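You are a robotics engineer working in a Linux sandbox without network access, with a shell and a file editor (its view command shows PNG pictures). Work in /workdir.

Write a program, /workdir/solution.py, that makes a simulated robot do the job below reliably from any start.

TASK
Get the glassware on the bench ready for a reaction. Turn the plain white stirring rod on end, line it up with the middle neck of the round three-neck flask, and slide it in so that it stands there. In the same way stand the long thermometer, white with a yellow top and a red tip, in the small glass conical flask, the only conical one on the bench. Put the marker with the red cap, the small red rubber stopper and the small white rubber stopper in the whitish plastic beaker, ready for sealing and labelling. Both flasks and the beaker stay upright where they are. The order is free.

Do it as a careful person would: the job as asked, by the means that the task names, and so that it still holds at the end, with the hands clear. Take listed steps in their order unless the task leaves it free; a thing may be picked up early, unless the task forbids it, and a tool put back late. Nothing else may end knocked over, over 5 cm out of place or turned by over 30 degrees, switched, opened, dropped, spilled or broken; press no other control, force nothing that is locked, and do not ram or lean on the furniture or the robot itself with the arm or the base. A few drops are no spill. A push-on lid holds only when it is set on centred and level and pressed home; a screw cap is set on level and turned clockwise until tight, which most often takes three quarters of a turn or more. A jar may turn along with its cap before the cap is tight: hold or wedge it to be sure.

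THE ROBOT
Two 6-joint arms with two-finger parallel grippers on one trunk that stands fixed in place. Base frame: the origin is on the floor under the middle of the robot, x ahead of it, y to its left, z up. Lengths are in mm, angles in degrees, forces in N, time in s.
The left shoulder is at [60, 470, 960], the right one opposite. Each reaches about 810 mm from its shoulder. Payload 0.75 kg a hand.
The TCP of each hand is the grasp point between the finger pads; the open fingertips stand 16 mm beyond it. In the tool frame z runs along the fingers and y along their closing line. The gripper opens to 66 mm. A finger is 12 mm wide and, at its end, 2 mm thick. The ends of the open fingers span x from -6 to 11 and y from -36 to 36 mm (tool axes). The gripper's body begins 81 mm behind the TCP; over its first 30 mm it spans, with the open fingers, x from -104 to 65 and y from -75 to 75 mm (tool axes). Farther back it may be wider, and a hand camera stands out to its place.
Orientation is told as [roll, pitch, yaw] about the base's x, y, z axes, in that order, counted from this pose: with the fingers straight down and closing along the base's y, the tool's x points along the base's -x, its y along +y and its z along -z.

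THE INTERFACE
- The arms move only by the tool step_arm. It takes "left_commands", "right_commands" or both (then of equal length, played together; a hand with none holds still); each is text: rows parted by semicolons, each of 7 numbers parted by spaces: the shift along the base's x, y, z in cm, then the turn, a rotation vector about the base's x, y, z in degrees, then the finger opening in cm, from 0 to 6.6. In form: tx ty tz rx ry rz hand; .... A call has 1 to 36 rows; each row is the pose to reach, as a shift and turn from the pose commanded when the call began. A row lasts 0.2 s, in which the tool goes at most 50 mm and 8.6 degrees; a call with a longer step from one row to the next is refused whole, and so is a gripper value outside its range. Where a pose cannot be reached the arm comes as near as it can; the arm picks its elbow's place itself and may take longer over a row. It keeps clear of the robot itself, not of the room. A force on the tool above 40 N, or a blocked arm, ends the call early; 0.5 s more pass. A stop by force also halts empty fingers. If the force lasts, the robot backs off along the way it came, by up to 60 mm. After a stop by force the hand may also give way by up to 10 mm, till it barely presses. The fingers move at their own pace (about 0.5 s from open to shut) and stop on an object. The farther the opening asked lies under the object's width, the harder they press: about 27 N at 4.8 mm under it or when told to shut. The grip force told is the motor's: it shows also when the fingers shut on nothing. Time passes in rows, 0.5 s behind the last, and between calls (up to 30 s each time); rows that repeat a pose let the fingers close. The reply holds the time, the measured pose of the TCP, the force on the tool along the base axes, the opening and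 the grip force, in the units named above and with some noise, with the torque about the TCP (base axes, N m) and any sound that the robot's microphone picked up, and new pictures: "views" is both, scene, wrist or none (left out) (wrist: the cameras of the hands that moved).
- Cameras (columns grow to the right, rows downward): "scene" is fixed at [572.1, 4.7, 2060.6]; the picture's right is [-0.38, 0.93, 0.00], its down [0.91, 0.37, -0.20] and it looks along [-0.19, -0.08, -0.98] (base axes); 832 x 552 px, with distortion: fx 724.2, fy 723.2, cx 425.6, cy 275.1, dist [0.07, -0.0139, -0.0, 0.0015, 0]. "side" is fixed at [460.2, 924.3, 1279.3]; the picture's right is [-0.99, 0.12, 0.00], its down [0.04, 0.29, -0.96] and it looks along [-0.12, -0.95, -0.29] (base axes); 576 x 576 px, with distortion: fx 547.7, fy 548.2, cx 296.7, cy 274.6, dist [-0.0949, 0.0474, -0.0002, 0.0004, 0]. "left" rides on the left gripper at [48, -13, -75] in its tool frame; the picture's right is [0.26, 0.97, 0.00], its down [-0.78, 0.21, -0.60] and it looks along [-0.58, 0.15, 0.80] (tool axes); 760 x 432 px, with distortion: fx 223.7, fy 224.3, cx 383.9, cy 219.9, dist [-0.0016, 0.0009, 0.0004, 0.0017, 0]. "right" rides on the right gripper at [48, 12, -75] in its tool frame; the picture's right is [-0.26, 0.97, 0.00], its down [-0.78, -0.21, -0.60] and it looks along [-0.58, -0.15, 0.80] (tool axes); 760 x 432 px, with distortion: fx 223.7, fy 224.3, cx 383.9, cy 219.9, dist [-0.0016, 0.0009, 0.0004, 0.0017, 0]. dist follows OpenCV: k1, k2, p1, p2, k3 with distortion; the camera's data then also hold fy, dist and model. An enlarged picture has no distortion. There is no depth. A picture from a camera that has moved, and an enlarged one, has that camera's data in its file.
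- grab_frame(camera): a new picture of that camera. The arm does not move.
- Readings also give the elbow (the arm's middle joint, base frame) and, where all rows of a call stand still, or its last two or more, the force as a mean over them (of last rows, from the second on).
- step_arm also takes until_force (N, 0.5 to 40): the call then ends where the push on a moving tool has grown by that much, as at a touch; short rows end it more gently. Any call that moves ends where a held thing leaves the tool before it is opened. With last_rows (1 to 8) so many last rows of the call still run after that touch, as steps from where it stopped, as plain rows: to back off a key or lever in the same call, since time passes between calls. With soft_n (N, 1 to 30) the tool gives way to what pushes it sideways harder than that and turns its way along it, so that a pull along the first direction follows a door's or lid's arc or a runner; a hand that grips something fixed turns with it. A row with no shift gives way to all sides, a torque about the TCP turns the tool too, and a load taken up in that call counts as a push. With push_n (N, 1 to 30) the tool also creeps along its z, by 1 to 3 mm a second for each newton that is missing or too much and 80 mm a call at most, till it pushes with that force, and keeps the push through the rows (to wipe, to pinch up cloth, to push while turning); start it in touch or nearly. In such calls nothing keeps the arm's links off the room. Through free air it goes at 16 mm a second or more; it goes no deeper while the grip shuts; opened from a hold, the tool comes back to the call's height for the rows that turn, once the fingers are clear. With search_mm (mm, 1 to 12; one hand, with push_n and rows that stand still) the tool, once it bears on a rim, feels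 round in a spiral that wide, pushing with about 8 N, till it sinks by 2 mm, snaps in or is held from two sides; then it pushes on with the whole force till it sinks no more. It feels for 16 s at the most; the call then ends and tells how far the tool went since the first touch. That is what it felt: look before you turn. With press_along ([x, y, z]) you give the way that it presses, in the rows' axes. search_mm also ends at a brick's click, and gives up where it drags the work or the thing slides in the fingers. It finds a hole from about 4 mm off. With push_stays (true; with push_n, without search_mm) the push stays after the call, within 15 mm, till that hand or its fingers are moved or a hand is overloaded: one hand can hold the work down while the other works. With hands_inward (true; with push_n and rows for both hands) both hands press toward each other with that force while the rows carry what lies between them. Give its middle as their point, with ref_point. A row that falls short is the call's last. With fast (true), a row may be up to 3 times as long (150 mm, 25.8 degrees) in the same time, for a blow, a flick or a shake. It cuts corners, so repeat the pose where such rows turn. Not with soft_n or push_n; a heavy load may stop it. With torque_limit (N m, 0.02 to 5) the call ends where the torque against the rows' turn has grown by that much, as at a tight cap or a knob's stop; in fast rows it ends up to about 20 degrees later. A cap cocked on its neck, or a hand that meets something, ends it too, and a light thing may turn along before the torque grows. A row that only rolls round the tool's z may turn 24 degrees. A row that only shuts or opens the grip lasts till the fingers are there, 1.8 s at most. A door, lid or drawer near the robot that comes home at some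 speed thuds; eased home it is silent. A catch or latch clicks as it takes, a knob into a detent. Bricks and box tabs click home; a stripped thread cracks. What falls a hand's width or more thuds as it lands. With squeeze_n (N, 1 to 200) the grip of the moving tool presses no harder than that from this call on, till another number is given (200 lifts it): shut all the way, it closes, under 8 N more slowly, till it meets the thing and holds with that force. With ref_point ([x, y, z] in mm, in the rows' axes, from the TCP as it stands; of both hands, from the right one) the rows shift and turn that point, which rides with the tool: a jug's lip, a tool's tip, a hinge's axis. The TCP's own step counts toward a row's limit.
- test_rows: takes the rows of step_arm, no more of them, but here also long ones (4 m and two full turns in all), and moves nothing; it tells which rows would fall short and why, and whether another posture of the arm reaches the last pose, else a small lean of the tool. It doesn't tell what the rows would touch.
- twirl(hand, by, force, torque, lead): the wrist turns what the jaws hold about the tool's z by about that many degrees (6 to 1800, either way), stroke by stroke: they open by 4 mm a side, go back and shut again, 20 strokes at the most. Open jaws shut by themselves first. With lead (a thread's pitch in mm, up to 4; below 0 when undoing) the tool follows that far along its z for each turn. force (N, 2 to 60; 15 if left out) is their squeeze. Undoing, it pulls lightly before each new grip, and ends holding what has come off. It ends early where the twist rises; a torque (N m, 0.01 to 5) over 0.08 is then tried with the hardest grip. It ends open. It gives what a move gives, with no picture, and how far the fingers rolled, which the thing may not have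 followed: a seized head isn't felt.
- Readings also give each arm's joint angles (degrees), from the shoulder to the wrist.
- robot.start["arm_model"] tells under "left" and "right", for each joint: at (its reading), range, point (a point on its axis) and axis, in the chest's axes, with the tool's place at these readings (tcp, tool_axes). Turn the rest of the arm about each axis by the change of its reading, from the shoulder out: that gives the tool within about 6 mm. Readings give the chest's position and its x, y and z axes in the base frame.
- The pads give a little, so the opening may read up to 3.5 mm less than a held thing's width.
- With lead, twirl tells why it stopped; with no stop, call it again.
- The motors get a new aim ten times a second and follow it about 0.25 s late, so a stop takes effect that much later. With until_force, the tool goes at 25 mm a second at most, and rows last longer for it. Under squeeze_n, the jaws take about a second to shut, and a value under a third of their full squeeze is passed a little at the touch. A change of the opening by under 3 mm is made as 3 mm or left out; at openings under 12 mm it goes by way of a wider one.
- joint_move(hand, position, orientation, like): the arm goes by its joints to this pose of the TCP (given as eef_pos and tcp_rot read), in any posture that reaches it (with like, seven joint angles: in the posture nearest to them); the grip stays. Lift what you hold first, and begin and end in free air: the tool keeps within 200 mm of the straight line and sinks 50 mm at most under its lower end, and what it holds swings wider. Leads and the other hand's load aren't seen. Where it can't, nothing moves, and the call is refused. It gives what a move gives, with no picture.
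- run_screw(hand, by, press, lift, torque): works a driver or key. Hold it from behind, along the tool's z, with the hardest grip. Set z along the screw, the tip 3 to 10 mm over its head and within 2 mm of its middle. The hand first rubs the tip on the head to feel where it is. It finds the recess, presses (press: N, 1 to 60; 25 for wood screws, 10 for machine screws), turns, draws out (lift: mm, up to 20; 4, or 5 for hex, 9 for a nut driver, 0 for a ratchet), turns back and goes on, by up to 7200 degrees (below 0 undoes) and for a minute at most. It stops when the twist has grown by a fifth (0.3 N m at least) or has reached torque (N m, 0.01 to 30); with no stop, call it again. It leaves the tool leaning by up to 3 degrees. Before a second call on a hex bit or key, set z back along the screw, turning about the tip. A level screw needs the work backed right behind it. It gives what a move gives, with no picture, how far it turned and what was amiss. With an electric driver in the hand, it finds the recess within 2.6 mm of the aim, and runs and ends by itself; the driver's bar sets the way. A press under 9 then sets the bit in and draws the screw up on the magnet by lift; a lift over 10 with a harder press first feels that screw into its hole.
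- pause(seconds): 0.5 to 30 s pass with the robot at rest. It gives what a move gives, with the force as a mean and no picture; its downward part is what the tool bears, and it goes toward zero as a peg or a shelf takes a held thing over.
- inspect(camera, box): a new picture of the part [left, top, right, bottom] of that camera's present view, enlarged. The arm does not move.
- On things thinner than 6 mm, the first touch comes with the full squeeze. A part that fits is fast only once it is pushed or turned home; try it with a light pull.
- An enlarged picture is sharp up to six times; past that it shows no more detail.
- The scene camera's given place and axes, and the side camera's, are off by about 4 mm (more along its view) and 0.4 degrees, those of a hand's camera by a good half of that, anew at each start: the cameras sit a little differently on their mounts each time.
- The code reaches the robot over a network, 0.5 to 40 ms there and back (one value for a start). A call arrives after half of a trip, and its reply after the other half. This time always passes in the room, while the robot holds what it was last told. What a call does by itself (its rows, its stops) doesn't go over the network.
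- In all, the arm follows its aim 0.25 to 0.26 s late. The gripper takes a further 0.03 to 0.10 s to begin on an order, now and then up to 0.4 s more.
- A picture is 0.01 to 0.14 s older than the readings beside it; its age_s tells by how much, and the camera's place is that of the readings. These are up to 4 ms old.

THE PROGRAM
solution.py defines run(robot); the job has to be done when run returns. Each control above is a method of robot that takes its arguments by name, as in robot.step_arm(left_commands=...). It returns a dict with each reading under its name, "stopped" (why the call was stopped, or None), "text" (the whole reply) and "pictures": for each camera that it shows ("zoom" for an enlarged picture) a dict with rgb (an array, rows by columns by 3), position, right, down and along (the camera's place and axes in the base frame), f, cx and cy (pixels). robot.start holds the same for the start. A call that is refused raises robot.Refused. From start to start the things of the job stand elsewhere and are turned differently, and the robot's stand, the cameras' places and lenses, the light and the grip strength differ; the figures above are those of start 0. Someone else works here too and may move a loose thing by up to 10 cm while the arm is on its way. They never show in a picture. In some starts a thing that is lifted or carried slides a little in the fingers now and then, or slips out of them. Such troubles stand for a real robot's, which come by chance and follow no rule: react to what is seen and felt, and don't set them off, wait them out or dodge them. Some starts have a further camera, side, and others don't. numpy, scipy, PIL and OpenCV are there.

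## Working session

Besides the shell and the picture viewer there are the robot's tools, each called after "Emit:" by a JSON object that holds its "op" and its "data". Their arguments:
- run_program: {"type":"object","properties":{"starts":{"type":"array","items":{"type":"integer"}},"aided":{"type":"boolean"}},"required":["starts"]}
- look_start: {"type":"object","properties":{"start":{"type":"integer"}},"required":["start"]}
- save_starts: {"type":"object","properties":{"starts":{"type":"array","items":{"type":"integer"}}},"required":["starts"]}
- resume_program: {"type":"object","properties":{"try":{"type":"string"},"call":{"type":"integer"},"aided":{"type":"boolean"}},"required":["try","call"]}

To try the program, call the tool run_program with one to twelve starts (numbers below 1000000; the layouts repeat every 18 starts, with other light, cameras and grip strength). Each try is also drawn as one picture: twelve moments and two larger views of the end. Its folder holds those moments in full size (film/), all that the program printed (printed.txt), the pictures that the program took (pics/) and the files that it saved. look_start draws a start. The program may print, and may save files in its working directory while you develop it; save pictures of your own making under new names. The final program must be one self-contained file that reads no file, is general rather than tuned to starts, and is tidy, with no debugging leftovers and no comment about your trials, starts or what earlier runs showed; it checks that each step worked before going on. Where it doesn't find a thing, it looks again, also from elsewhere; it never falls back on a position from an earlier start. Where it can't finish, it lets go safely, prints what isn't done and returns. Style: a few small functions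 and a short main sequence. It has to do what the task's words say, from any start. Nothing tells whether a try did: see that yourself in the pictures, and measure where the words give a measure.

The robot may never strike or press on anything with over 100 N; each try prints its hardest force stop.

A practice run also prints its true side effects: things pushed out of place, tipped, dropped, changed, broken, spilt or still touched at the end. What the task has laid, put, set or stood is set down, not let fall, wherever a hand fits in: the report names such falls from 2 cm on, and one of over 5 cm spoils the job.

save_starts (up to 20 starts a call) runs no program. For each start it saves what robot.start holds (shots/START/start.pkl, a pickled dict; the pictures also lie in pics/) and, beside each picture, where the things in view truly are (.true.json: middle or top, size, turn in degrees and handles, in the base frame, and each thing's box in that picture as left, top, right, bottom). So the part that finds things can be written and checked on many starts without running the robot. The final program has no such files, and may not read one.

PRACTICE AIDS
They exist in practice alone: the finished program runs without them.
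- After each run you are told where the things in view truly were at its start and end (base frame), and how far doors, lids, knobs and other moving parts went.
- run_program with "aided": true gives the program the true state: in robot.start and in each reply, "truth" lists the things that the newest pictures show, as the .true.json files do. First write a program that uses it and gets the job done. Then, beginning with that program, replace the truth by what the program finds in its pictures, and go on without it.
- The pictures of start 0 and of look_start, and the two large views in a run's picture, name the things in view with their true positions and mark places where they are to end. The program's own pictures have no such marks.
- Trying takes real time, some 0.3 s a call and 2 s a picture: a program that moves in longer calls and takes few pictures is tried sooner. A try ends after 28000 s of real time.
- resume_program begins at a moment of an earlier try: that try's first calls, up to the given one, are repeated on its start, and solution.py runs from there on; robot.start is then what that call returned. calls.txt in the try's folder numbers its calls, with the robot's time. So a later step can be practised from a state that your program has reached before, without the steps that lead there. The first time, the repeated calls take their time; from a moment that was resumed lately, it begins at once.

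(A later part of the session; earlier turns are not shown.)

```bash
cd /workdir && cat src/a_head.py src/b_arm.py
```

```text
"""Stand the stirring rod and the thermometer in their flasks; put the marker and the stoppers in the beaker.

The speckled bench is mapped with the scene camera, and both arms are calibrated on that map through their
hand cameras. Long things are pinched near one end and turned upright, while the free hand watches the tip.
Lengths are in mm and angles in degrees, in the base frame.
"""
from dataclasses import dataclass
from functools import cached_property
from itertools import product

import cv2
import numpy as np
from scipy.optimize import least_squares
from scipy.spatial.distance import cdist
from scipy.spatial.transform import Rotation

BENCH = 880.0
UP = np.array([0.0, 0.0, 1.0])
FINGERS_DOWN = np.diag([-1.0, 1.0, -1.0])


class Trouble(Exception):
    """A step did not work out and has to be begun again."""


# ---------------------------------------------------------------- geometry

def unit(v):
    return np.asarray(v, float) / np.linalg.norm(v)


def rot(axis, degrees):
    i = 'xyz'.index(axis)
    j, k = (i + 1) % 3, (i + 2) % 3
    R = np.eye(3)
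    R[j, j] = R[k, k] = np.cos(np.radians(degrees))
    R[k, j] = np.sin(np.radians(degrees))
    R[j, k] = -R[k, j]
    return R


def turn(vector):
    return cv2.Rodrigues(np.radians(np.asarray(vector, float)))[0]


def turn_between(R0, R1):
    return Rotation.from_matrix(R1 @ R0.T).as_rotvec(degrees=True)


def pose(position, R):
    T = np.eye(4)
    T[:3, :3], T[:3, 3] = R, position
    return T


def nudge(six):
    return pose(six[:3], turn(six[3:]))


def shifted(T, shift):
    return pose(T[:3, 3] + shift, T[:3, :3])


def apply(T, points):
    return np.asarray(points, float) @ T[:3, :3].T + T[:3, 3]


def gap(T0, T1):
    """Distance and angle between two poses."""
    return np.linalg.norm(T1[:3, 3] - T0[:3, 3]), np.linalg.norm(turn_between(T0[:3, :3], T1[:3, :3]))


def heading(v):
    return np.degrees(np.arctan2(v[1], v[0]))


# ---------------------------------------------------------------- arms

UPPER_ARM, FOREARM, HAND, CRANK = 305.85, 300.0, 199.8, 11.23
REACH = 580.0                                       # shoulder to wrist, short of the stretched arm
LOWEST = np.array([-110, -80, 8, -168, 12, -171])   # joint ranges in use; the wrist stays bent one way
HIGHEST = np.array([110, 64, 150, 168, 120, 171])
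FRICTION = np.array([0.15, 1.05, 0.58, 0.2, 0.35, 0.15])    # half the dead band of each joint
FINGERTIP = 16.0
OPEN = 66.0


def hand_spheres(opening, side):
    """Spheres (x, y, z, r) in the tool frame that fill the fingers, the gripper's body and its cameras."""
    spheres = []
    for back, sx, sy in product((2, 10, 20, 32, 45, 58, 74), (-1, 1), (-1, 1)):
        r = min(1 + 0.21 * back, 13)
        spheres.append((sx * (min(6 + 0.37 * back, 27) - r), sy * (opening / 2 + r), FINGERTIP - back, r))
    spheres += [(x, y, -98, 19) for x in (-9, 9) for y in (-62, -31, 0, 31, 62)]
    spheres += [(52, -14 * side, -79, 16), (-92, -10, -122, 28), (-92, 10, -122, 28), (-55, 0, -135, 24)]
    return np.array(spheres + [(0, 0, -138, 38), (0, 0, -195, 42)], float)


class Arm:
    """One arm, driven in joint space so that the friction and sag of each joint can be allowed for."""

    def __init__(self, robot, name):
        self.robot, self.name = robot, name
        self.side = 1 if name == 'left' else -1
        self.shoulder = np.array([60.0, 470.0 * self.side, 960.0])
        self.offsets = np.zeros(6)      # true minus read joint angles
        self.bias = np.zeros(6)         # command minus reading, in the middle of the dead band
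        self.opening = OPEN
        self.load = np.zeros((0, 4))    # spheres of what is held, in the tool frame
        self.note(robot.start)
        self.commanded = self.fk(self.read)
        self.mount = np.linalg.inv(self.commanded) @ camera_pose(robot.start['pictures'][name])
        self.home = self.ik(pose([190, 560 * self.side, 1170], rot('z', 35 * self.side) @ FINGERS_DOWN))

    def note(self, reply):
        mirror = [-self.side, 1, 1, -self.side, 1, -self.side]
        self.read = np.delete(reply[self.name + '_joint angles'], 2) * mirror
        self.width = reply[self.name + '_grip_width']

    @property
    def q(self):
        return self.read + self.offsets

    @property
    def pose(self):
        return self.fk(self.q)

    def chain(self, q):
        """Elbow, wrist and tool pose."""
        waist = rot('z', q[0])
        elbow = self.shoulder + UPPER_ARM * (waist @ rot('y', q[1] + CRANK))[:, 2]
        R = waist @ rot('y', q[1] + q[2])
        wrist = elbow + FOREARM * R[:, 2]
        R = R @ rot('z', q[3]) @ rot('y', q[4]) @ rot('z', q[5])
        return elbow, wrist, pose(wrist + HAND * R[:, 2], R)

    def fk(self, q):
        return self.chain(q)[2]

    def ik(self, T, slack=0.0):
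        """Joint angles for a tool pose, or None; slack widens the ranges in use a little."""
        w = T[:3, 3] - HAND * T[:3, 2] - self.shoulder
        d = np.linalg.norm(w)
        if not 200 < d < REACH + 4 * slack:
            return None
        lean = np.degrees(np.arccos(w[2] / d))
        upper = lean - np.degrees(np.arccos((UPPER_ARM ** 2 + d * d - FOREARM ** 2) / (2 * UPPER_ARM * d)))
        fore = lean + np.degrees(np.arccos((FOREARM ** 2 + d * d - UPPER_ARM ** 2) / (2 * FOREARM * d)))
        M = (rot('z', heading(w)) @ rot('y', fore)).T @ T[:3, :3]
        q = np.array([heading(w), upper - CRANK, fore - upper + CRANK, heading(M[:, 2]),
                      np.degrees(np.arccos(np.clip(M[2, 2], -1, 1))), heading([-M[2, 0], M[2, 1]])])
        read = q - self.offsets
        return q if np.all((read > LOWEST - slack) & (read < HIGHEST + slack)) else None

    def spheres(self, q, opening=None, load=None):
        """Spheres (x, y, z, r) in the base frame that fill the hand, its load and the arm's links."""
        elbow, wrist, T = self.chain(q)
        hand = hand_spheres(self.opening if opening is None else opening, self.side)
        hand = np.vstack([hand, self.load if load is None else load])
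        links = np.vstack([np.linspace(wrist, elbow, 6)[1:], np.linspace(elbow, self.shoulder, 6)[1:-1]])
        return np.vstack([np.c_[apply(T, hand[:, :3]), hand[:, 3]], np.c_[links, np.full(len(links), 42.0)]])

    def sag(self, q):
        """How far the command has to lead each joint to make up for the arm's weight."""
        _, wrist, _ = self.chain(q)
        return np.array([0, -0.0029 * np.linalg.norm((wrist - self.shoulder)[:2]), -0.3, 0, 0, 0])

    def anchor(self):
        """Command the present pose outright, so that the pose which the rows start from is known."""
        T = self.fk(self.read - self.sag(self.q) * -1)
        angles = Rotation.from_matrix(T[:3, :3] @ FINGERS_DOWN).as_euler('xyz', degrees=True)
        self.note(self.robot.joint_move(hand=self.name, position=T[:3, 3].tolist(), orientation=angles.tolist()))
        self.commanded = T

    def send(self, aims, **options):
        """Command these joint readings, one a row."""
        poses = [self.fk(aim) for aim in aims]
        for first in range(0, len(poses), 36):
            part, T0 = poses[first:first + 36], self.commanded
            rows = [np.r_[(T[:3, 3] - T0[:3, 3]) / 10, turn_between(T0[:3, :3], T[:3, :3]), self.opening / 10]
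                    for T in part]
            text = ';'.join(' '.join(f'{v:.3f}' for v in row) for row in rows)
            reply = self.robot.step_arm(**{self.name + '_commands': text}, **options)
            self.note(reply)
            self.commanded = part[-1]
            if reply['stopped']:
                self.commanded = self.fk(self.read)
                raise Trouble(f"the {self.name} arm was stopped: {reply['stopped']}")

    def follow(self, path, ease=True):
        """Go through these joint angles, each joint's command leading it by its dead band."""
        path = np.vstack([self.q, path])
        ways = np.clip(np.diff(path, axis=0) / 0.06, -1, 1)
        middles = [q - self.offsets + self.bias + self.sag(q) for q in path]
        aims = [middles[0] + 0.8 * ways[0] * FRICTION] + [m + w * FRICTION for m, w in zip(middles[1:], ways)]
        self.send(aims + [aims[-1]] * 2 + [middles[-1] if ease else aims[-1]])

    def steps(self, q0, q1, pace):
        """Joint angles on the way from q0 to q1, about pace mm apart, slow at both ends."""
        poses = [self.fk(q) for q in np.linspace(q0, q1, 9)]
        longest = max(max(mm, 5.5 * degrees) for mm, degrees in map(gap, poses, poses[1:]))
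        count = max(8 * longest / pace, np.abs(q1 - q0).max() / 8)
        return [q0 + (q1 - q0) * t for t in eased(count)]

    def slide(self, T, pace=8.0, ease=True):
        """Move the tool straight to T."""
        T0 = self.pose
        spin = turn_between(T0[:3, :3], T[:3, :3])
        mm, degrees = gap(T0, T)
        path = [self.ik(pose(T0[:3, 3] + t * (T[:3, 3] - T0[:3, 3]), turn(t * spin) @ T0[:3, :3]), slack=4)
                for t in eased(max(mm, 4 * degrees) / pace)]
        if any(q is None for q in path):
            raise Trouble(f'the {self.name} arm cannot reach')
        self.follow(path, ease)

    def settle(self, T, within=1.0, point=(0, 0, FINGERTIP), tries=6):
        """Bring a point of the tool to its place at pose T, in free air, learning how the joints lag."""
        goal = self.ik(T, slack=4)
        if goal is None:
            raise Trouble(f'the {self.name} arm cannot reach')
        for _ in range(tries):
            error = goal - self.q
            if np.linalg.norm(apply(T, point) - apply(self.pose, point)) < within and np.abs(error).max() < 0.6:
                return
            moving = np.abs(error) > 0.09
            self.follow(self.steps(self.q, self.q + error * moving, 8.0))
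            self.bias += 0.5 * np.clip(goal - self.q, -0.8, 0.8) * moving

    def grip(self, opening):
        self.opening = opening
        self.send([self.read + self.bias + self.sag(self.q)] * 4)


def eased(count):
    """Fractions up to 1, at most 1 / count apart, closer at both ends."""
    ramp = [0.25, 0.6] if count > 2 else []
    strides = np.cumsum(ramp + [1.0] * max(1, int(np.ceil(count - 2 * sum(ramp)))) + ramp[::-1])
    return strides / strides[-1]
```

```bash
cd /workdir && cat src/c_cam.py src/d_cell.py
```

```text
# ---------------------------------------------------------------- pictures

WORK_AREA = (180, 700, -600, 560)           # x and y range of the bench map


def camera_pose(picture):
    axes = np.array([picture['right'], picture['down'], picture['along']]).T
    return pose(picture['position'], Rotation.from_matrix(axes).as_matrix())


def project(picture, points, T=None):
    """Pixels of points; those behind the camera land far outside."""
    local = apply(np.linalg.inv(picture['pose'] if T is None else T), points)
    depth = np.maximum(local[..., 2], 1e-3)
    x, y = np.clip(local[..., 0] / depth, -3, 3), np.clip(local[..., 1] / depth, -3, 3)
    k1, k2, p1, p2, k3 = picture.get('dist', np.zeros(5))
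    rr = x * x + y * y
    scale = 1 + rr * (k1 + rr * (k2 + rr * k3))
    x, y = x * scale + 2 * p1 * x * y + p2 * (rr + 2 * x * x), y * scale + p1 * (rr + 2 * y * y) + 2 * p2 * x * y
    return np.stack([picture['cx'] + picture['f'] * x, picture['cy'] + picture.get('fy', picture['f']) * y], -1)


def rescale(points, eye, height):
    """Where the rays from eye through points meet a level plane."""
    points = np.asarray(points, float)
    return eye + (points - eye) * (height - eye[2]) / (points[..., 2:] - eye[2])


class View:
    """Pictures from one place, flattened onto the plane z = 0 of a frame; rows run along its x."""

    def __init__(self, pictures, frame, area, pixel=0.6):
        self.frame, self.pixel, self.corner = frame, pixel, np.array(area[::2], float)
        self.eye = pictures[0]['pose'][:3, 3]
        rows, columns = np.ceil((area[1::2] - self.corner) / pixel / 6).astype(int)
        knots = self.point(np.moveaxis(np.mgrid[:rows, :columns], 0, -1) * 6 + 2.5)
        total, weight = np.zeros((6 * rows, 6 * columns, 3), np.float32), np.float32(1e-6)
        for picture in pictures:
            uv = project(picture, knots).astype(np.float32)
            inside = np.minimum(uv, np.float32(picture['rgb'].shape[1::-1]) - 1 - uv).min(axis=2)
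            uv, inside = (cv2.resize(a, None, fx=6, fy=6) for a in (uv, inside))
            inside = inside.clip(0, None)
            total += cv2.remap(picture['rgb'], uv, None, cv2.INTER_LINEAR) * inside[..., None]
            weight = weight + inside
        self.rgb = total / weight[..., None]
        self.seen = cv2.erode(np.uint8(weight > 1), np.ones((7, 7), np.uint8))

    def point(self, row_column):
        xy = self.corner + self.pixel * np.asarray(row_column, float)
        return apply(self.frame, np.concatenate([xy, 0 * xy[..., :1]], -1))

    def index(self, points):
        return (apply(np.linalg.inv(self.frame), points)[..., :2] - self.corner) / self.pixel

    def blur(self, image, mm):
        return cv2.GaussianBlur(image, (0, 0), mm / self.pixel)

    def features(self):
        """Points of the bench's speckle and their descriptors."""
        detail = self.rgb.mean(axis=2)
        detail -= self.blur(detail, 7)
        detail /= np.sqrt(self.blur(detail ** 2, 10) + 9)
        image = np.clip(128 + 45 * self.blur(detail, 0.7), 0, 255).astype(np.uint8)
        places, descriptors = [], [np.zeros((0, 128), np.float32)]
        for first in range(0, image.shape[1], 300):
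            part = np.s_[:, first:first + 330]
            keys, found = cv2.SIFT_create(contrastThreshold=0.03).detectAndCompute(image[part], self.seen[part])
            places += [(key.pt[1] - 0.25, key.pt[0] - 0.25 + first) for key in keys]
            descriptors += [found] * bool(keys)
        return self.point(np.reshape(places, (-1, 2))), np.vstack(descriptors)

    @cached_property
    def cues(self):
        """Maps of edge direction (as a doubled angle), texture, brightness and colour."""
        smooth = self.blur(self.rgb, 0.45)
        across, along = (cv2.Sobel(smooth, -1, *order, scale=1 / 8 / self.pixel) for order in ((0, 1), (1, 0)))
        grey = smooth.mean(axis=2)
        power = (across ** 2 + along ** 2).mean(axis=2)
        norm = self.seen / (power + (1.5 + 0.015 * grey) ** 2)
        red, green, blue = np.moveaxis(smooth, 2, 0)
        seen = np.float32(self.seen)
        surroundings = self.blur(grey * seen, 6) / (self.blur(seen, 6) + 1e-4)
        return {'cos': (across ** 2 - along ** 2).mean(axis=2) * norm, 'sin': 2 * (across * along).mean(axis=2) * norm,
                'plain': seen * (1 - 2 * power * norm), 'light': seen * np.tanh(5 * (grey - surroundings) / (surroundings + 20)),
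                'red': seen * np.clip(((red - np.maximum(green, blue)) / (red + 15) - 0.2) * 5, 0, 1),
                'yellow': seen * np.clip(((np.minimum(red, green) - blue) / (red + 15) - 0.2) * 5, 0, 1)}


def level(height):
    return pose(height * UP, np.eye(3))


def around(point, radius):
    return point[0] - radius, point[0] + radius, point[1] - radius, point[1] + radius


def match_bench(picture, landmarks, descriptors):
    """Pairs of bench points in the map and their pixels in a hand's picture, or None."""
    eye = picture['pose'][:3, 3]
    points, own = View([picture], level(BENCH), around(eye, 330), 0.9).features()
    if len(points) < 20:
        return None
    pairs = [(a.queryIdx, a.trainIdx) for a, b in cv2.BFMatcher().knnMatch(own, descriptors, k=2)
             if a.distance < 0.8 * b.distance and np.linalg.norm(points[a.queryIdx] - landmarks[a.trainIdx]) < 90]
    if len(pairs) < 20:
        return None
    seen, known = points[[i for i, _ in pairs]], landmarks[[j for _, j in pairs]]
    good = np.flatnonzero(cv2.findHomography(known[:, :2], seen[:, :2], cv2.RANSAC, 1.2)[1])
    if len(good) < 18:
        return None
    good = good[np.linspace(0, len(good) - 1, min(len(good), 80)).astype(int)]
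    return known[good], project(picture, seen[good])


# ---------------------------------------------------------------- the work cell

CALIBRATION_POSTURES = ((-10, -30, 115, -15, 55, 150), (-15, 25, 55, -10, 105, 105), (-60, 25, 65, 40, 115, 70),
                        (-60, -10, 105, 35, 60, 60), (-20, 30, 60, -55, 90, -55), (-10, -30, 125, -50, 60, -70),
                        (-60, 20, 60, 30, 90, -140))        # the left arm's; they keep the hand well over the bench


class Cell:
    """The robot at the bench: its calibrated cameras, the things known so far, and safe ways between them."""

    def __init__(self, robot):
        self.robot = robot
        self.arms = [Arm(robot, 'left'), Arm(robot, 'right')]
        self.scene_pose = camera_pose(robot.start['pictures']['scene'])
        self.found = {}
        self.clutter = [(650, 0, 330, BENCH + 150)]

    def other(self, arm):
        return self.arms[arm is self.arms[0]]

    def lens(self, arm=None):
        """A camera's present data: a hand's, or the scene camera's."""
        picture = self.robot.start['pictures'][arm.name if arm else 'scene']
        return dict(picture, pose=arm.pose @ arm.mount if arm else self.scene_pose)

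    def picture(self, arm=None, box=None):
        name = arm.name if arm else 'scene'
        if box is None:
            picture = self.robot.grab_frame(camera=name)['pictures'][name]
        else:
            picture = self.robot.inspect(camera=name, box=[int(v) for v in box])['pictures']['zoom']
        return dict(picture, pose=self.lens(arm)['pose'])

    def close_up(self, points, arm=None):
        """The largest picture, up to six times enlarged, that holds these points."""
        lens = self.lens(arm)
        size = np.array(lens['rgb'].shape[1::-1])
        uv = project(lens, points).clip(0, size)
        half = size / 2 * np.clip((np.ptp(uv, axis=0) / size).max(), 1 / 6, 1)
        middle = np.clip((uv.min(axis=0) + uv.max(axis=0)) / 2, half, size - half)
        return self.picture(arm, np.r_[middle - half, middle + half])

    def tiles(self):
        """Enlarged scene pictures that cover the work area."""
        lens = self.lens()
        size = np.array(lens['rgb'].shape[1::-1])
        tile = size / 3
        grid = list(product(range(200, 661, 20), range(-560, 501, 20), (BENCH, BENCH + 125)))
        uv = project(lens, grid)
        uv = uv[((uv >= 0) & (uv < size)).all(axis=1)]

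        def starts(values, i):
            count = int(np.ceil(max(np.ptp(values) - 20, 1) / (tile[i] - 20)))
            return np.linspace(values.min(), values.max() - tile[i], count).clip(0, size[i] - tile[i])

        return [self.picture(box=np.r_[u, v, tile + (u, v)]) for v in starts(uv[:, 1], 1)
                for u in starts(uv[(uv[:, 1] >= v) & (uv[:, 1] <= v + tile[1]), 0], 0)]

    def calibrate(self, tiles):
        """Fit the joints' offsets and all cameras' places to hand pictures of the mapped bench."""
        landmarks, descriptors = View(tiles, level(BENCH), WORK_AREA).features()
        samples = []
        for arm in self.arms:
            for posture in CALIBRATION_POSTURES:
                self.travel(arm, np.multiply(posture, [arm.side, 1, 1, arm.side, 1, arm.side]))
                picture = self.picture(arm)
                pairs = match_bench(picture, landmarks, descriptors)
                if pairs:
                    samples.append((arm, arm.read, picture, *pairs))
            self.travel(arm, arm.home)
        if min(sum(sample[0] is arm for sample in samples) for arm in self.arms) < 3:
            raise Trouble('the hand cameras do not recognise the bench')

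        def unpack(x):
            return self.scene_pose @ nudge(x[:6]), {arm: (y[:6], arm.mount @ nudge(y[6:]))
                                                    for arm, y in zip(self.arms, (x[6:18], x[18:]))}

        def misfit(x):
            scene, models = unpack(x)
            errors = [2 * x / np.r_[[5] * 3, [0.4] * 3, ([2] * 6 + [2.5] * 3 + [0.25] * 3) * 2]]
            for arm, read, picture, known, uv in samples:
                offsets, mount = models[arm]
                points = rescale(apply(scene @ np.linalg.inv(self.scene_pose), known), scene[:3, 3], BENCH)
                errors.append((project(picture, points, arm.fk(read + offsets) @ mount) - uv).ravel())
            return np.concatenate(errors)

        fit = least_squares(misfit, np.zeros(30), loss='soft_l1', f_scale=2.0)
        self.scene_pose, models = unpack(fit.x)
        for arm in self.arms:
            arm.offsets, arm.mount = models[arm]
        trace('calibrated', len(samples), [len(s[3]) for s in samples], np.sqrt(np.mean(fit.fun ** 2)), fit.x)

    def posts(self, without=()):
        """Upright cylinders (x, y, radius, top) round all that stands or lies on the bench."""
        rows = [post for thing, place in self.found.items() if thing not in without for post in thing.posts(place)]
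        return np.reshape(rows + self.clutter, (-1, 4))

    def travel(self, arm, goal, without=(), pace=26.0):
        """Go to joint angles, swinging up at the shoulder as far as it takes to pass over everything."""
        if np.abs(goal - arm.q).max() < 3:
            return
        posts, other = self.posts(without), self.other(arm)
        body = other.spheres(other.q)

        def risk(q0, q1):
            count = 2 + int(np.abs(q1 - q0).max() / 5)
            return sum(max(0, 45 - room(arm.spheres(q), posts, body)) ** 2 for q in np.linspace(q0, q1, count))

        lifts = (0, 8, 16, 26, 38)
        outs, ins = ([q - [0, lift, 0, 0, 0, 0] for lift in lifts] for q in (arm.q, goal))
        up, down = [risk(arm.q, q) for q in outs], [risk(q, goal) for q in ins]
        i, j = min(product(range(5), repeat=2), key=lambda ij: up[ij[0]] + down[ij[1]] + 40 * sum(ij)
                   + 3 * risk(outs[ij[0]], ins[ij[1]]))
        corners = [arm.q] + [outs[i]] * (i > 0) + [ins[j]] * (j > 0) + [goal]
        trace('travel', arm.name, i, j, goal)
        arm.follow([q for q0, q1 in zip(corners, corners[1:]) for q in arm.steps(q0, q1, pace)])


def room_to_posts(spheres, posts):
    if len(posts) == 0:
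        return np.inf
    aside = cdist(spheres[:, :2], posts[:, :2]) - posts[:, 2]
    above = spheres[:, 2:3] - posts[:, 3]
    outside = np.hypot(aside.clip(0, None), above.clip(0, None)) + np.maximum(aside, above).clip(None, 0)
    return (outside - spheres[:, 3:]).min()


def room_between(spheres, others):
    return (cdist(spheres[:, :3], others[:, :3]) - spheres[:, 3:] - others[:, 3]).min()


def room(spheres, posts, body):
    """Least distance from spheres to the posts, the other arm's body and the bench."""
    return min(room_to_posts(spheres, posts), room_between(spheres, body), (spheres[:, 2] - spheres[:, 3]).min() - BENCH)
```

```bash
cd /workdir && cat src/e_things.py src/f_find.py src/g_plan.py
```

```text
# ---------------------------------------------------------------- the things
# Each thing's looks are marks: patches in which a cue of the picture is strong (or, with a weight below 0, weak).
# A round thing's marks are (cue, weight, inner radius, outer radius, height over the bench).
# A stick's marks are (cue, weight, from, to, off its axis, from, to, along it from the tip).

@dataclass(frozen=True)
class Vessel:
    """Its place is the middle of its mouth."""
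    name: str
    shape: tuple        # (radius, height) of cylinders that enclose it, the last up to the mouth
    marks: tuple

    @property
    def height(self):
        return self.shape[-1][1]

    def posts(self, mouth):
        return [(*mouth[:2], radius, BENCH + height) for radius, height in self.shape]


@dataclass(frozen=True)
class Stopper:
    """Its place is the middle of its top."""
    name: str
    marks: tuple
    vessel: Vessel
    radius: float = 10.5
    height: float = 15.0

    def posts(self, top):
        return [(*top[:2], self.radius, BENCH + self.height)]


@dataclass(frozen=True)
class Stick:
    """Its place is the two ends of its axis, tip first."""
    name: str
    marks: tuple
    vessel: Vessel
    length: float
    radius: float
    holds: tuple        # distances from the tip at which it may be pinched, the best first
    tilt: float         # best slant of the fingers towards the tip
    reversible: bool    # either end may go in first

    def spheres(self, ends):
        points = np.linspace(*ends, int(self.length / 14))
        return np.c_[points, np.full(len(points), self.radius)]

    def posts(self, ends):
        return [(x, y, r + 2, z + r) for x, y, z, r in self.spheres(ends)]


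def dark_rim(radius, height):
    return (('edge', 0.6, radius - 1.2, radius + 1.2, height), ('light', -0.3, radius - 0.4, radius + 0.4, height),
            ('light', 0.3, radius + 1.5, radius + 2.8, height), ('yellow', -1, radius, radius + 5, height))


BEAKER = Vessel('plastic beaker', ((34, 94),), (('edge', 0.7, 33.3, 34.7, 94), ('plain', 0.35, 0, 30, 94),
                                                ('light', 0.3, 32, 33.6, 94), ('light', -0.1, 35, 38, 94)))
ROUND_FLASK = Vessel('three-neck flask', ((51, 85), (46, 127)),
                     (('edge', 0.9, 11.2, 13.8, 127), ('light', 0.25, 13.1, 13.9, 127), ('plain', 0.6, 25, 47, 51),
                      ('edge', 0.5, 50, 53.5, 51), ('plain', -0.3, 58, 70, 51)))
CONICAL_FLASK = Vessel('conical flask', ((36, 30), (29, 60), (22, 90), (17, 123)),
                       dark_rim(13.5, 123) + (('edge', 0.4, 34.3, 35.8, 2),))
GLASS_BEAKERS = (Vessel('tall glass beaker', ((39, 95),), dark_rim(34.5, 95)),
                 Vessel('small glass beaker', ((32, 76),), dark_rim(27.5, 76)))
RED_STOPPER = Stopper('red stopper', (('edge', 0.3, 9.3, 11, 15), ('red', 0.8, 0, 8, 15), ('red', -2.5, 13, 19, 15)), BEAKER)
WHITE_STOPPER = Stopper('white stopper', (('edge', 0.7, 9.6, 10.9, 15), ('plain', 0.15, 0, 8, 15), ('red', -1, 0, 8, 15),
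                                          ('light', 0.2, 6, 9.5, 15), ('light', -0.2, 11.2, 14, 15)), BEAKER)
MARKER = Stick('marker', (('edge', 0.3, 6.2, 7.4, 0, 46), ('edge', 0.3, 5.4, 6.6, 46, 118), ('red', 0.5, 0, 6, 0, 46),
                          ('red', -0.2, 0, 6, -12, 0), ('red', -0.2, 0, 6, 46, 58)),
               BEAKER, 118.0, 7.0, (100, 105), 30, True)
ROD = Stick('stirring rod', (('edge', 0.9, 3.1, 4.3, 0, 205), ('edge', -0.4, 6.5, 9, 0, 205), ('light', 0.2, 0, 3.2, 0, 205),
                             ('edge', -0.05, 0, 3, -0.8, 0.8), ('edge', -0.05, 0, 3, 204.2, 205.8),
                             ('edge', -0.2, 2, 5, -25, -1), ('edge', -0.2, 2, 5, 206, 230)),
            ROUND_FLASK, 205.0, 4.0, (172, 160, 184), 15, True)
THERMOMETER = Stick('thermometer', (('edge', 0.4, 0, 3.4, 48, 275), ('light', 0.15, 0, 2.4, 48, 275),
                                    ('red', 0.3, 0, 2.4, 2, 15),
                                    ('yellow', 0.3, 0, 5, 277, 283)),
                    CONICAL_FLASK, 300.0, 5.5, (190, 170, 215), 5, False)
VESSELS = (BEAKER, ROUND_FLASK, CONICAL_FLASK)
JOB = (RED_STOPPER, WHITE_STOPPER, MARKER, ROD, THERMOMETER)
# ---------------------------------------------------------------- finding things in flattened views

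def patch(distance, inner, outer, pixel):
    """A soft mask for distances from inner to outer."""
    return np.float32(np.clip(np.minimum(distance - inner + 9 * (inner == 0), outer - distance) / pixel + 0.5, 0, 1))


def correlate(image, kernel):
    return cv2.filter2D(image, -1, np.float32(kernel), borderType=cv2.BORDER_CONSTANT)


def find_round(view, thing, allowed=None):
    """Score and place of the best match for a round thing in a level view."""
    cues, score = view.cues, 0
    nadir = view.index(view.eye)
    for cue, weight, inner, outer, height in thing.marks:
        scale = (view.eye[2] - view.frame[2, 3]) / (view.eye[2] - BENCH - height)
        reach = int(outer * scale / view.pixel) + 2
        x, y = np.mgrid[-reach:reach + 1, -reach:reach + 1] * view.pixel / scale
        ring, angle = patch(np.hypot(x, y), inner, outer, view.pixel), 2 * np.arctan2(y, x)
        ring *= weight / ring.sum()
        if cue == 'edge':
            response = correlate(cues['cos'], ring * np.cos(angle)) + correlate(cues['sin'], ring * np.sin(angle))
        else:
            response = correlate(cues[cue], ring)
        parallax = np.c_[scale * np.eye(2), (1 - scale) * nadir[::-1]]
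        score = score + cv2.warpAffine(response, parallax, response.shape[::-1], flags=cv2.INTER_LINEAR | cv2.WARP_INVERSE_MAP)
    row, column = np.unravel_index(score.argmax(), score.shape)
    return score[row, column], np.r_[view.point([row, column])[:2], BENCH + thing.height]


def stick_template(stick, pixel):
    """The stick's marks drawn for each cue; the stick runs down the rows, 30 mm from either end."""
    half = round(9 / pixel)
    along, off = np.mgrid[-30:stick.length + 30:pixel, -half:half + 1]
    template = {}
    for cue, weight, inner, outer, start, end in stick.marks:
        mask = patch(np.abs(off) * pixel, inner, outer, pixel) * patch(along + 99, start + 99, end + 99, pixel)
        template[cue] = template.get(cue, 0) + mask * np.float32(weight / mask.sum())
    return template


def fit_stick(view, stick, ends, along, aside, turns):
    """Score and ends of the best match for a stick, up to along and aside mm from given ends and turned by turns."""
    template = stick_template(stick, view.pixel)
    size = np.array(template['edge'].shape)
    play = np.round(np.array([along, aside]) / view.pixel).astype(int)
    tip, butt = view.index(ends)
    best = (-np.inf, ends)
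    for angle in heading(butt - tip) + np.asarray(turns):
        axes = rot('z', angle)[:2, :2]
        half_length = axes[:, 0] * stick.length / 2 / view.pixel
        corner = (tip + butt) / 2 - half_length - axes @ (play + [30 / view.pixel, size[1] // 2])
        matrix = np.c_[axes, corner][::-1, [1, 0, 2]]
        strip = {cue: cv2.warpAffine(view.cues[cue], matrix, (size + 2 * play)[::-1], flags=cv2.INTER_LINEAR | cv2.WARP_INVERSE_MAP)
                 for cue in template.keys() - {'edge'} | {'cos', 'sin'}}
        strip['edge'] = -float(np.cos(np.radians(2 * angle))) * strip['cos'] - float(np.sin(np.radians(2 * angle))) * strip['sin']
        score = sum(cv2.matchTemplate(strip[cue], template[cue], cv2.TM_CCORR) for cue in template)
        if score.max() > best[0]:
            middle = (tip + butt) / 2 + axes @ (np.unravel_index(score.argmax(), score.shape) - play)
            best = score.max(), view.point([middle - half_length, middle + half_length])
    return best


def find_stick(view, stick):
    """Score and ends of the best match for a stick that lies along one of the view's straight edges."""
    grey = np.uint8(np.clip(view.rgb[..., 1], 0, 255))
    lines = cv2.createLineSegmentDetector().detect(grey)[0]
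    edges = [view.point(line.reshape(2, 2)[:, ::-1]) for line in ([] if lines is None else lines)
             if np.linalg.norm(line[0, 2:] - line[0, :2]) * view.pixel > 30]
    fits = [fit_stick(view, stick, ends, stick.length / 2, stick.radius + 2, [0]) for edge in edges for ends in (edge, edge[::-1])]
    fits = sorted(fits, key=lambda fit: -fit[0])[:4]
    trace('edges', len(edges))
    return max((fit_stick(view, stick, ends, 12, 3, np.arange(-1.5, 1.6, 0.25)) for _, ends in fits),
               key=lambda fit: fit[0], default=(0, None))
# ---------------------------------------------------------------- choosing grips and poses

HOVER = 45.0        # the hand looks from this height over its grip
PLAY = 9.0          # room between each open finger and the thing


def strain(arm, q):
    """A cost for postures close to the stretched arm, a straight wrist or a joint's end."""
    if q is None:
        return np.inf
    stretch = np.linalg.norm(arm.chain(q)[1] - arm.shoulder)
    spare = np.minimum(q - LOWEST, HIGHEST - q)
    return max(0, stretch - 540) / 8 + max(0, 35 - q[4]) / 3 + np.clip(8 - spare, 0, None).sum() / 2


def crowding(distance, enough=22.0, least=2.0):
    return np.inf if distance < least else max(0.0, enough - distance) ** 2 / 20


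def pose_cost(arm, poses, posts, opening, load=None):
    """Strain and crowding at the worst of these poses; the fingers may come down to the bench."""
    joints = [arm.ik(T) for T in poses]
    cost = max(strain(arm, q) for q in joints)
    if cost == np.inf:
        return cost
    spheres = np.vstack([arm.spheres(q, opening, load) for q in joints])
    body = spheres[spheres[:, 3] > 15]
    return cost + crowding(min(room_to_posts(spheres, posts), (body[:, 2] - body[:, 3]).min() - BENCH))


def pinch(point, along, tilt, lean, half_width, tip_height):
    """The tool pose that has point between the fingertips and x over the level direction along."""
    R = np.array([along, np.cross(along, UP), -UP]).T @ rot('x', lean) @ rot('y', tilt)
    lowest = min((R @ [x, y, FINGERTIP])[2] for x in (-6, 6) for y in (-half_width - 1, half_width + 1))
    return pose(point - R[:, 2] * (point[2] + lowest - tip_height) / R[2, 2], R)


def upright(ends, yaw, tip):
    """The tool pose that hangs a stick, given by its ends in the tool frame, plumb with its tip at a point."""
    down = unit(ends[0] - ends[1])
    across = unit([0, 1, 0] - down[1] * down)
    R = rot('z', yaw) @ np.array([-UP, [0, 1, 0], [1, 0, 0]]).T @ np.array([down, across, np.cross(down, across)])
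    return pose(tip - R @ ends[0], R)


def plan_standing(cell, arm, stick, ends):
    """Cost and yaw of the best way to lower a held stick into its vessel."""
    vessel, mouth = stick.vessel, cell.found[stick.vessel]
    posts = cell.posts(without=[stick])
    heights = (mouth[2] + 25, mouth[2] - 50, BENCH + vessel.floor + 8)
    outward = heading(mouth - arm.shoulder)
    return min((pose_cost(arm, [upright(ends, outward + yaw, np.r_[mouth[:2], z]) for z in heights], posts,
                          2 * (stick.radius + PLAY), np.zeros((0, 4))) + abs(yaw) / 30, outward + yaw)
               for yaw in range(-60, 61, 10))


def plan_stick_grip(cell, stick):
    """The best arm and pose to pinch a lying stick so that it can then be stood up, and the stick's ends."""
    posts, options = cell.posts(without=[stick]), []
    place = cell.found[stick]
    for arm, hold, tilt in product(cell.arms, stick.holds, range(-10, 41, 10)):
        grips = []
        for ends, lean, skew in product([place, place[::-1]][:1 + stick.reversible], (0, -8, 8, -16, 16), (0, -7, 7)):
            along = unit((ends[0] - ends[1]) * [1, 1, 0])
            T = pinch(ends[0] - hold * along, along, tilt, lean, stick.radius, BENCH + 0.5)
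            T = pose(T[:3, 3], rot('z', skew) @ T[:3, :3])
            cost = pose_cost(arm, [T, shifted(T, HOVER * UP)], posts, 2 * (stick.radius + PLAY))
            grips.append((cost + abs(lean) / 2 + abs(skew), T, ends))
        cost, T, ends = min(grips, key=lambda grip: grip[0])
        if cost < np.inf:
            cost += plan_standing(cell, arm, stick, held_ends(stick, T, ends))[0]
            options.append((cost + abs(tilt - stick.tilt) / 4 + stick.holds.index(hold), arm, T, ends, hold, tilt))
    best = cheapest(options, f'no way to take the {stick.name}')
    trace('grip', stick.name, best[0].name, best[3:], best[0].ik(best[1]))
    return best[:3]


def held_ends(stick, T, ends):
    """A stick's ends in the tool frame once the fingers have shut on it and squared it."""
    local = apply(np.linalg.inv(T), ends)
    return local * [1, 0, 1]


def cheapest(options, complaint):
    best = min(options, key=lambda option: option[0], default=[np.inf])
    if best[0] == np.inf:
        raise Trouble(complaint)
    trace('cost', best[0])
    return best[1:]


def plan_dropping(cell, arm, stopper, held):
    """Cost and tool pose that hold a stopper, at point held of the tool, deepest in the beaker."""
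    mouth, posts = cell.found[BEAKER], cell.posts(without=[stopper, BEAKER])
    rim = np.array([[*(mouth + rot('z', a) @ [BEAKER.bore + 1, 0, -1]), 1] for a in range(0, 360, 8)])
    outward, opening, options = heading(mouth - arm.shoulder), 2 * stopper.radius + 6, []
    for tilt, roll in product((0, 10, 20, 30, 40), (0, -40, 40)):
        R = rot('z', outward) @ rot('y', -tilt) @ FINGERS_DOWN @ rot('z', roll)
        for depth in range(40, 0, -3):
            T = pose(mouth - depth * UP + 0.5 * depth * R[:, 2] * [1, 1, 0] - R @ held, R)
            q = arm.ik(T)
            if q is None or room_between(arm.spheres(q, opening), rim) > 2.5:
                cost = pose_cost(arm, [T, shifted(T, -(depth + 35) * R[:, 2])], posts, opening)
                options.append((cost + (40 - depth) / 2 + abs(roll) / 40, T))
                break
    return min(options, key=lambda option: option[0])


def plan_stopper_grip(cell, stopper):
    """The best arm and pose to pinch a stopper's cap."""
    posts, cap, options = cell.posts(without=[stopper]), cell.found[stopper] - 3 * UP, []
    for arm in cell.arms:
        later = plan_dropping(cell, arm, stopper, np.array([0, 0, 10.0]))[0]
        for yaw, tilt in product(range(-160, 161, 20), (0, -10, 10, -20, 20, -30, 30)):
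            along = rot('z', heading(cap - arm.shoulder) + yaw) @ [-1, 0, 0]
            T = pinch(cap, along, tilt, 0, stopper.radius, BENCH + 4)
            cost = pose_cost(arm, [T, shifted(T, HOVER * UP)], posts, 2 * (stopper.radius + PLAY))
            options.append((cost + later + abs(tilt) / 5 + abs(yaw) / 60, arm, T))
    return cheapest(options, f'no way to take the {stopper.name}')


def plan_watching(cell, watcher, worker, T, stick):
    """A posture from which the free hand's camera sees the vessel's mouth and the stick held over it at T."""
    mouth, posts, options = cell.found[stick.vessel], cell.posts(without=[stick]), []
    body = np.vstack([worker.spheres(worker.ik(T, slack=4)), [[*(mouth + h * UP), 30] for h in range(0, 330, 30)]])
    others = cell.posts(without=[stick, stick.vessel])
    for bearing, distance, dip in product(range(-40, 41, 10), (300, 350, 400, 450, 500), (20, 28, 36, 44)):
        R = rot('z', heading(mouth - watcher.shoulder) + bearing) @ rot('y', 90 + dip) @ rot('z', -90)
        camera = pose(mouth + 40 * UP - distance * R[:, 2], R @ rot('z', 180))
        q = watcher.ik(camera @ np.linalg.inv(watcher.mount))
        if q is not None:
            spheres = watcher.spheres(q, OPEN)
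            sight = np.c_[np.linspace(camera[:3, 3], mouth, 25), np.full(25, 15.0)]
            cost = (strain(watcher, q) + crowding(room(spheres, posts, body), 70, 30) / 8
                    + crowding(room_to_posts(sight, others), 15, -np.inf) + distance / 50 + abs(dip - 36) / 4
                    + 30 * (1 - abs(unit(R[:, 2] * [1, 1, 0]) @ T[:3, 1])))
            options.append((cost, q))
    return cheapest(options, f'no place to watch the {stick.vessel.name} from')[0]
```

```bash
cd /workdir && cat dev/aided_main.py dev/footer.py dev/off.py dev/fitjoints.py dev/probe1.py
```

```text
NAMES={'plastic beaker':BEAKER,'clean three-neck flask':ROUND_FLASK,'conical flask':CONICAL_FLASK,'red septum':RED_STOPPER,'white septum':WHITE_STOPPER,'red marker':MARKER,'white stirring rod':ROD,'lab thermometer':THERMOMETER}
def from_truth(truth):
    out={}
    for t in truth:
        k=NAMES.get(t['name'])
        if k is None: continue
        c=np.array(t['centre'])
        if isinstance(k,Stick):
            d=rot('z',t['yaw'])@([-1,0,0] if k is THERMOMETER else [0,1,0]); c[2]=BENCH+k.radius+(k is THERMOMETER)
            out[k]=np.array([c+d*k.length/2,c-d*k.length/2])
        else: out[k]=np.r_[c[:2],BENCH+k.height]
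    return out
def tr(cell,thing):
    r=cell.robot.grab_frame(camera='side')
    for t in r.get('truth',[]):
        if NAMES.get(t['name']) is thing: trace('   truth',t['name'],t['centre'],t['yaw'],t['tilt'],t['foot_top_z'])
def side(cell,P,rad=70):
    p=cell.robot.start['pictures']['side'];p=dict(p,pose=camera_pose(p))
    uv=project(p,P);h=max(48,p['f']*rad/np.linalg.norm(P-p['position']));uv=uv.clip(h,576-h)
    r=cell.robot.inspect(camera='side',box=[int(v) for v in np.r_[uv-h,uv+h]])
    return {NAMES[t['name']]:t for t in r.get('truth',[]) if t['name'] in NAMES}
def err(arm,T,tag): trace(tag,arm.pose[:3,3]-T[:3,3],turn_between(T[:3,:3],arm.pose[:3,:3]),'bias',arm.bias)
def pick(cell,arm,thing,T):
    arm.opening=OPEN
    H=shifted(T,HOVER*UP)
    cell.travel(arm,arm.ik(H)); err(arm,H,'hover');arm.settle(H); err(arm,H,'settled');cell.picture(arm)
    arm.grip(2*(thing.radius+PLAY))
    L=shifted(T,12*UP);arm.slide(L);err(arm,L,'low');arm.settle(L);err(arm,L,'settled');cell.picture(arm)
    arm.slide(T,4);err(arm,T,'down');side(cell,T[:3,3],50)
    arm.grip(0);err(arm,T,'shut');trace('width',arm.width);G=arm.pose
    arm.slide(H);cell.picture(arm);trace('width',arm.width,side(cell,H[:3,3],120).get(thing))
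    return G
def run(robot):
    cell=Cell(robot)
    for arm in cell.arms: cell.travel(arm,arm.home)
    cell.calibrate(cell.tiles())
    cell.clutter=[]
    cell.found=from_truth(robot.start['truth'])
    for st in (RED_STOPPER,WHITE_STOPPER):
        arm,T=plan_stopper_grip(cell,st);cap=cell.found.pop(st)-3*UP
        G=pick(cell,arm,st,T);held=apply(np.linalg.inv(G),cap)
        D=plan_dropping(cell,arm,st,held)[1];H=shifted(D,-60*D[:3,2])
        cell.travel(arm,arm.ik(H,4));arm.settle(H);cell.picture(arm);arm.slide(D);err(arm,D,'in beaker');trace(apply(D,held),side(cell,D[:3,3]).get(st))
        arm.grip(27);trace(side(cell,D[:3,3]).get(st));arm.slide(H);arm.grip(OPEN);cell.picture(arm);cell.travel(arm,arm.home)
    for st in (MARKER,ROD,THERMOMETER):
        arm,T,ends=plan_stick_grip(cell,st);cell.found.pop(st);w=cell.other(arm)
        G=pick(cell,arm,st,T);ends=held_ends(st,G,ends);arm.load=st.spheres(ends)
        mouth=cell.found[st.vessel];yaw=plan_standing(cell,arm,st,ends)[1]
        H=upright(ends,yaw,mouth+25*UP)
        cell.travel(arm,arm.ik(H,4));err(arm,H,'above');arm.settle(H,1.5,ends[0]);err(arm,H,'settled')
        cell.travel(w,plan_watching(cell,w,arm,H,st));cell.picture(w)
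        def snap():
            pts=apply(arm.pose,ends);cell.close_up([mouth-35*UP,pts[0],arm.pose[:3,3]+30*UP],w);cell.close_up([mouth-30*UP,mouth+50*UP])
            trace('tip',pts[0]-mouth,'mid',pts.mean(0),arm.width,side(cell,mouth,120).get(st))
        snap()
        for z in (mouth[2]-15,mouth[2]-60,BENCH+(20 if st is MARKER else 5)):
            D=upright(ends,yaw,np.r_[mouth[:2],z]);arm.slide(D,5);err(arm,D,'in');snap()
        arm.grip(2*(st.radius+PLAY));arm.load=np.zeros((0,4));snap()
        arm.slide(shifted(D,-70*D[:3,2]),6);snap()
        cell.clutter.append((*mouth[:2],st.length/4,BENCH+st.length))
        cell.travel(arm,arm.home);cell.travel(w,w.home)
    tr(cell,ROD)


import pickle as _pk, os as _os, time as _time
np.set_printoptions(suppress=True, linewidth=220, precision=2)
_LOG = []
_TR = []
def trace(*a):
    _TR.append(' '.join(str(round(float(x), 2) if isinstance(x, (float, np.floating)) else x) for x in (f'[{len(_LOG)}]',) + a))
    with open('trace.txt', 'a') as f: f.write(_TR[-1] + '\n')
class _Rec:
    def __init__(s, robot): s.robot = robot; s.start = robot.start; s.Refused = robot.Refused
    def __getattr__(s, n):
        def f(**k):
            t = _time.time()
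            r = getattr(s.robot, n)(**k)
            _LOG.append((n, k, dict({a: b for a, b in r.items() if a != 'pictures'}, real=_time.time() - t, wall=t)))
            return r
        return f
_PICS = []
_picture = Cell.picture
def _pic(self, arm=None, box=None):
    p = _picture(self, arm, box)
    import sys
    names = [sys._getframe(i).f_code.co_name for i in (1, 2, 3)]
    _PICS.append(dict({k: v for k, v in p.items() if k != 'rgb'}, call=len(_LOG), cam=arm.name if arm else 'scene', zoom=box is not None, by=names,
                      arms={a.name: dict(q=a.q, pose=a.pose, opening=a.opening, width=a.width, mount=a.mount) for a in self.arms},
                      found={k.name: v for k, v in self.found.items()}))
    return p
Cell.picture = _pic
_run = run
def run(robot):
    t = _time.time()
    try: _run(_Rec(robot))
    finally:
        trace('real', _time.time() - t, 'cpu', _time.process_time())
        _pk.dump(dict(log=_LOG, pics=_PICS, start={a: b for a, b in robot.start.items() if a != 'pictures'}), open('log.pkl', 'wb'))
"""offline helpers"""
import pickle, sys, json, glob, os
import numpy as np, cv2
from PIL import Image
sys.path.insert(0,'/workdir')
np.set_printoptions(suppress=True, linewidth=200, precision=2)
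def load_src(parts=None):
    g={'trace':lambda *a:None}
    files=sorted(glob.glob('/workdir/src/*.py'))
    for f in files:
        if parts is None or os.path.basename(f)[0] in parts: exec(compile(open(f).read(),f,'exec'),g)
    return g
def load_run(d):
    L=pickle.load(open(f'{d}/log.pkl','rb'))
    files=sorted((f for f in glob.glob(f'{d}/pics/*.png') if not os.path.basename(f).startswith('000')),key=lambda f:int(os.path.basename(f).split('_')[0]))
    calls=[i+1 for i,c in enumerate(L['log']) if c[0] in ('grab_frame','inspect')]
    L['files']=dict(zip(calls,files))
    for p in L['pics']: p['file']=L['files'].get(p['call'])
    return L
def rgb(p):
    if 'rgb' not in p: p['rgb']=np.array(Image.open(p['file']).convert('RGB'))
    return p
def save(a,f): Image.fromarray(np.clip(a,0,255).astype(np.uint8)).save(f)
def tiles_of(L):
    ts=[rgb(p) for p in L['pics'] if p['cam']=='scene' and p['by'][0]=='tiles']
    first=[t for i,t in enumerate(ts) if t['call']-ts[0]['call']==i]
    return first
NAMES={'plastic beaker':'BEAKER','clean three-neck flask':'ROUND_FLASK','conical flask':'CONICAL_FLASK','red septum':'RED_STOPPER','white septum':'WHITE_STOPPER','red marker':'MARKER','white stirring rod':'ROD','lab thermometer':'THERMOMETER'}
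def truth_places(g,truth):
    out={}
    for t in truth:
        if t['name'] not in NAMES: continue
        k=g[NAMES[t['name']]]; c=np.array(t['centre'])
        if isinstance(k,g['Stick']):
            d=g['rot']('z',t['yaw'])@([-1,0,0] if k is g['THERMOMETER'] else [0,1,0]); c[2]=880+k.radius+(k is g['THERMOMETER'])
            out[k]=np.array([c+d*k.length/2,c-d*k.length/2])
        else: out[k]=np.r_[c[:2],880+k.height]
    return out
def datasets():
    for d in sorted(glob.glob('/workdir/runs/005*')+glob.glob('/workdir/runs/006*')):
        L=load_run(d); yield os.path.basename(d)[4:],tiles_of(L),L['start']['truth']
from dev.off import *
globals().update(load_src('abc'))
class R: pass
PICS=pickle.load(open('shots/0/start.pkl','rb'))['pictures']
def series(run,name):
    L=load_run(run); r=R(); r.start=dict(L['start'],pictures=PICS)
    arm=Arm(r,name); T=arm.commanded; out=[]; prev=arm.read.copy(); known=False; ok=True
    for i,(n,k,rep) in enumerate(L['log']):
        if n=='joint_move' and k['hand']==name:
            T=pose(k['position'],Rotation.from_euler('xyz',k['orientation'],degrees=True).as_matrix()@FINGERS_DOWN); known=ok=True; arm.note(rep); prev=arm.read.copy()
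        if n!='step_arm' or name+'_commands' not in k: continue
        rows=np.array([[float(v) for v in x.split()] for x in k[name+'_commands'].split(';')])
        Ts=[pose(T[:3,3]+10*x[:3],turn(x[3:6])@T[:3,:3]) for x in rows]
        T=Ts[-1]; arm.note(rep)
        if rep['stopped']: ok=False
        if ok and 5<len(rows)<36:
            ql,qm,qb=(arm.ik(t,slack=25) for t in (Ts[-2],T,Ts[max(0,len(Ts)-9)]))
            if ql is not None and qm is not None and qb is not None:
                way=np.sign(ql-qm)*(np.abs(ql-qm)>0.05)*(np.abs(arm.read-prev)>0.3)
                J=np.array([arm.ik(pose(Ts[-2][:3,3]+e[:3],Ts[-2][:3,:3]@turn(e[3:])),slack=25)-ql for e in np.eye(6)*0.1]).T*10
                out.append(dict(run=run,name=name,i=i+1,read=arm.read.copy(),ql=ql,way=way,J=J*(not known),speed=(ql-qb)*(len(rows)>10),width=arm.width,g=gravity(arm,arm.read)))
        prev=arm.read.copy()
    return out
def gravity(arm,q):
    el,wr,T=arm.chain(q); waist=rot('z',q[0]); Rf=waist@rot('y',q[1]+q[2])
    axes=np.array([UP,waist[:,1],waist[:,1],Rf[:,2],(Rf@rot('z',q[3]))[:,1],T[:3,2]])
    tq=lambda v: axes@np.cross(v,-UP)
    return np.array([tq(unit(el-arm.shoulder))*[0,1,0,0,0,0],tq(unit(wr-el))*[0,1,1,0,0,0],tq(T[:3,2]),tq(T[:3,0])]).T
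if __name__=='__main__':
    runs=[r for p in sys.argv[1:] for r in sorted(glob.glob(f'runs/{p}*'))]
    D=[d for r in runs for n in('left','right') for d in series(r,n)]
    keys=sorted({(d['run'],d['name']) for d in D if d['J'].any()}); K=np.array([keys.index((d['run'],d['name'])) if d['J'].any() else 0 for d in D])
    A={k:np.array([d[k] for d in D]) for k in ('read','ql','way','J','speed','g')}
    def res(x,show=False):
        g,f0,f1,lag=x[:24].reshape(6,4),x[24:30],x[30:36],x[36:42]; E=np.r_[x[42:],np.zeros(6)].reshape(-1,6)
        sag=(A['g']*g).sum(2)
        r=(A['read']-A['ql']-np.einsum('nij,nj->ni',A['J'],E[K])+A['way']*(f0+f1*np.abs(sag))-sag+lag*A['speed'])*np.abs(A['way'])
        if show: print('n',(r!=0).sum(0),'rms',np.sqrt((r**2).sum(0)/(r!=0).sum(0)),'mad',[round(np.median(np.abs(c[c!=0]))*1.48,2) for c in r.T])
        return np.r_[r.ravel(),x[:24]*0.1,f1*0.2]
    x=np.r_[np.ones(24)*.1,FRICTION,np.zeros(12+6*len(keys))]
    fit=least_squares(res,x,loss='soft_l1',f_scale=0.15); x=fit.x
    np.set_printoptions(precision=3)
    print(x[:24].reshape(6,4)); print(x[24:42].reshape(3,6)); res(x,True)
def run(robot):
    cell=Cell(robot)
    for arm in cell.arms:
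        a=arm.read; arm.anchor(); trace('anchor',arm.read-a)
        cell.travel(arm,arm.home); trace('home',arm.q-arm.home)
    cell.tiles()
    robot.grab_frame(camera='scene')
```

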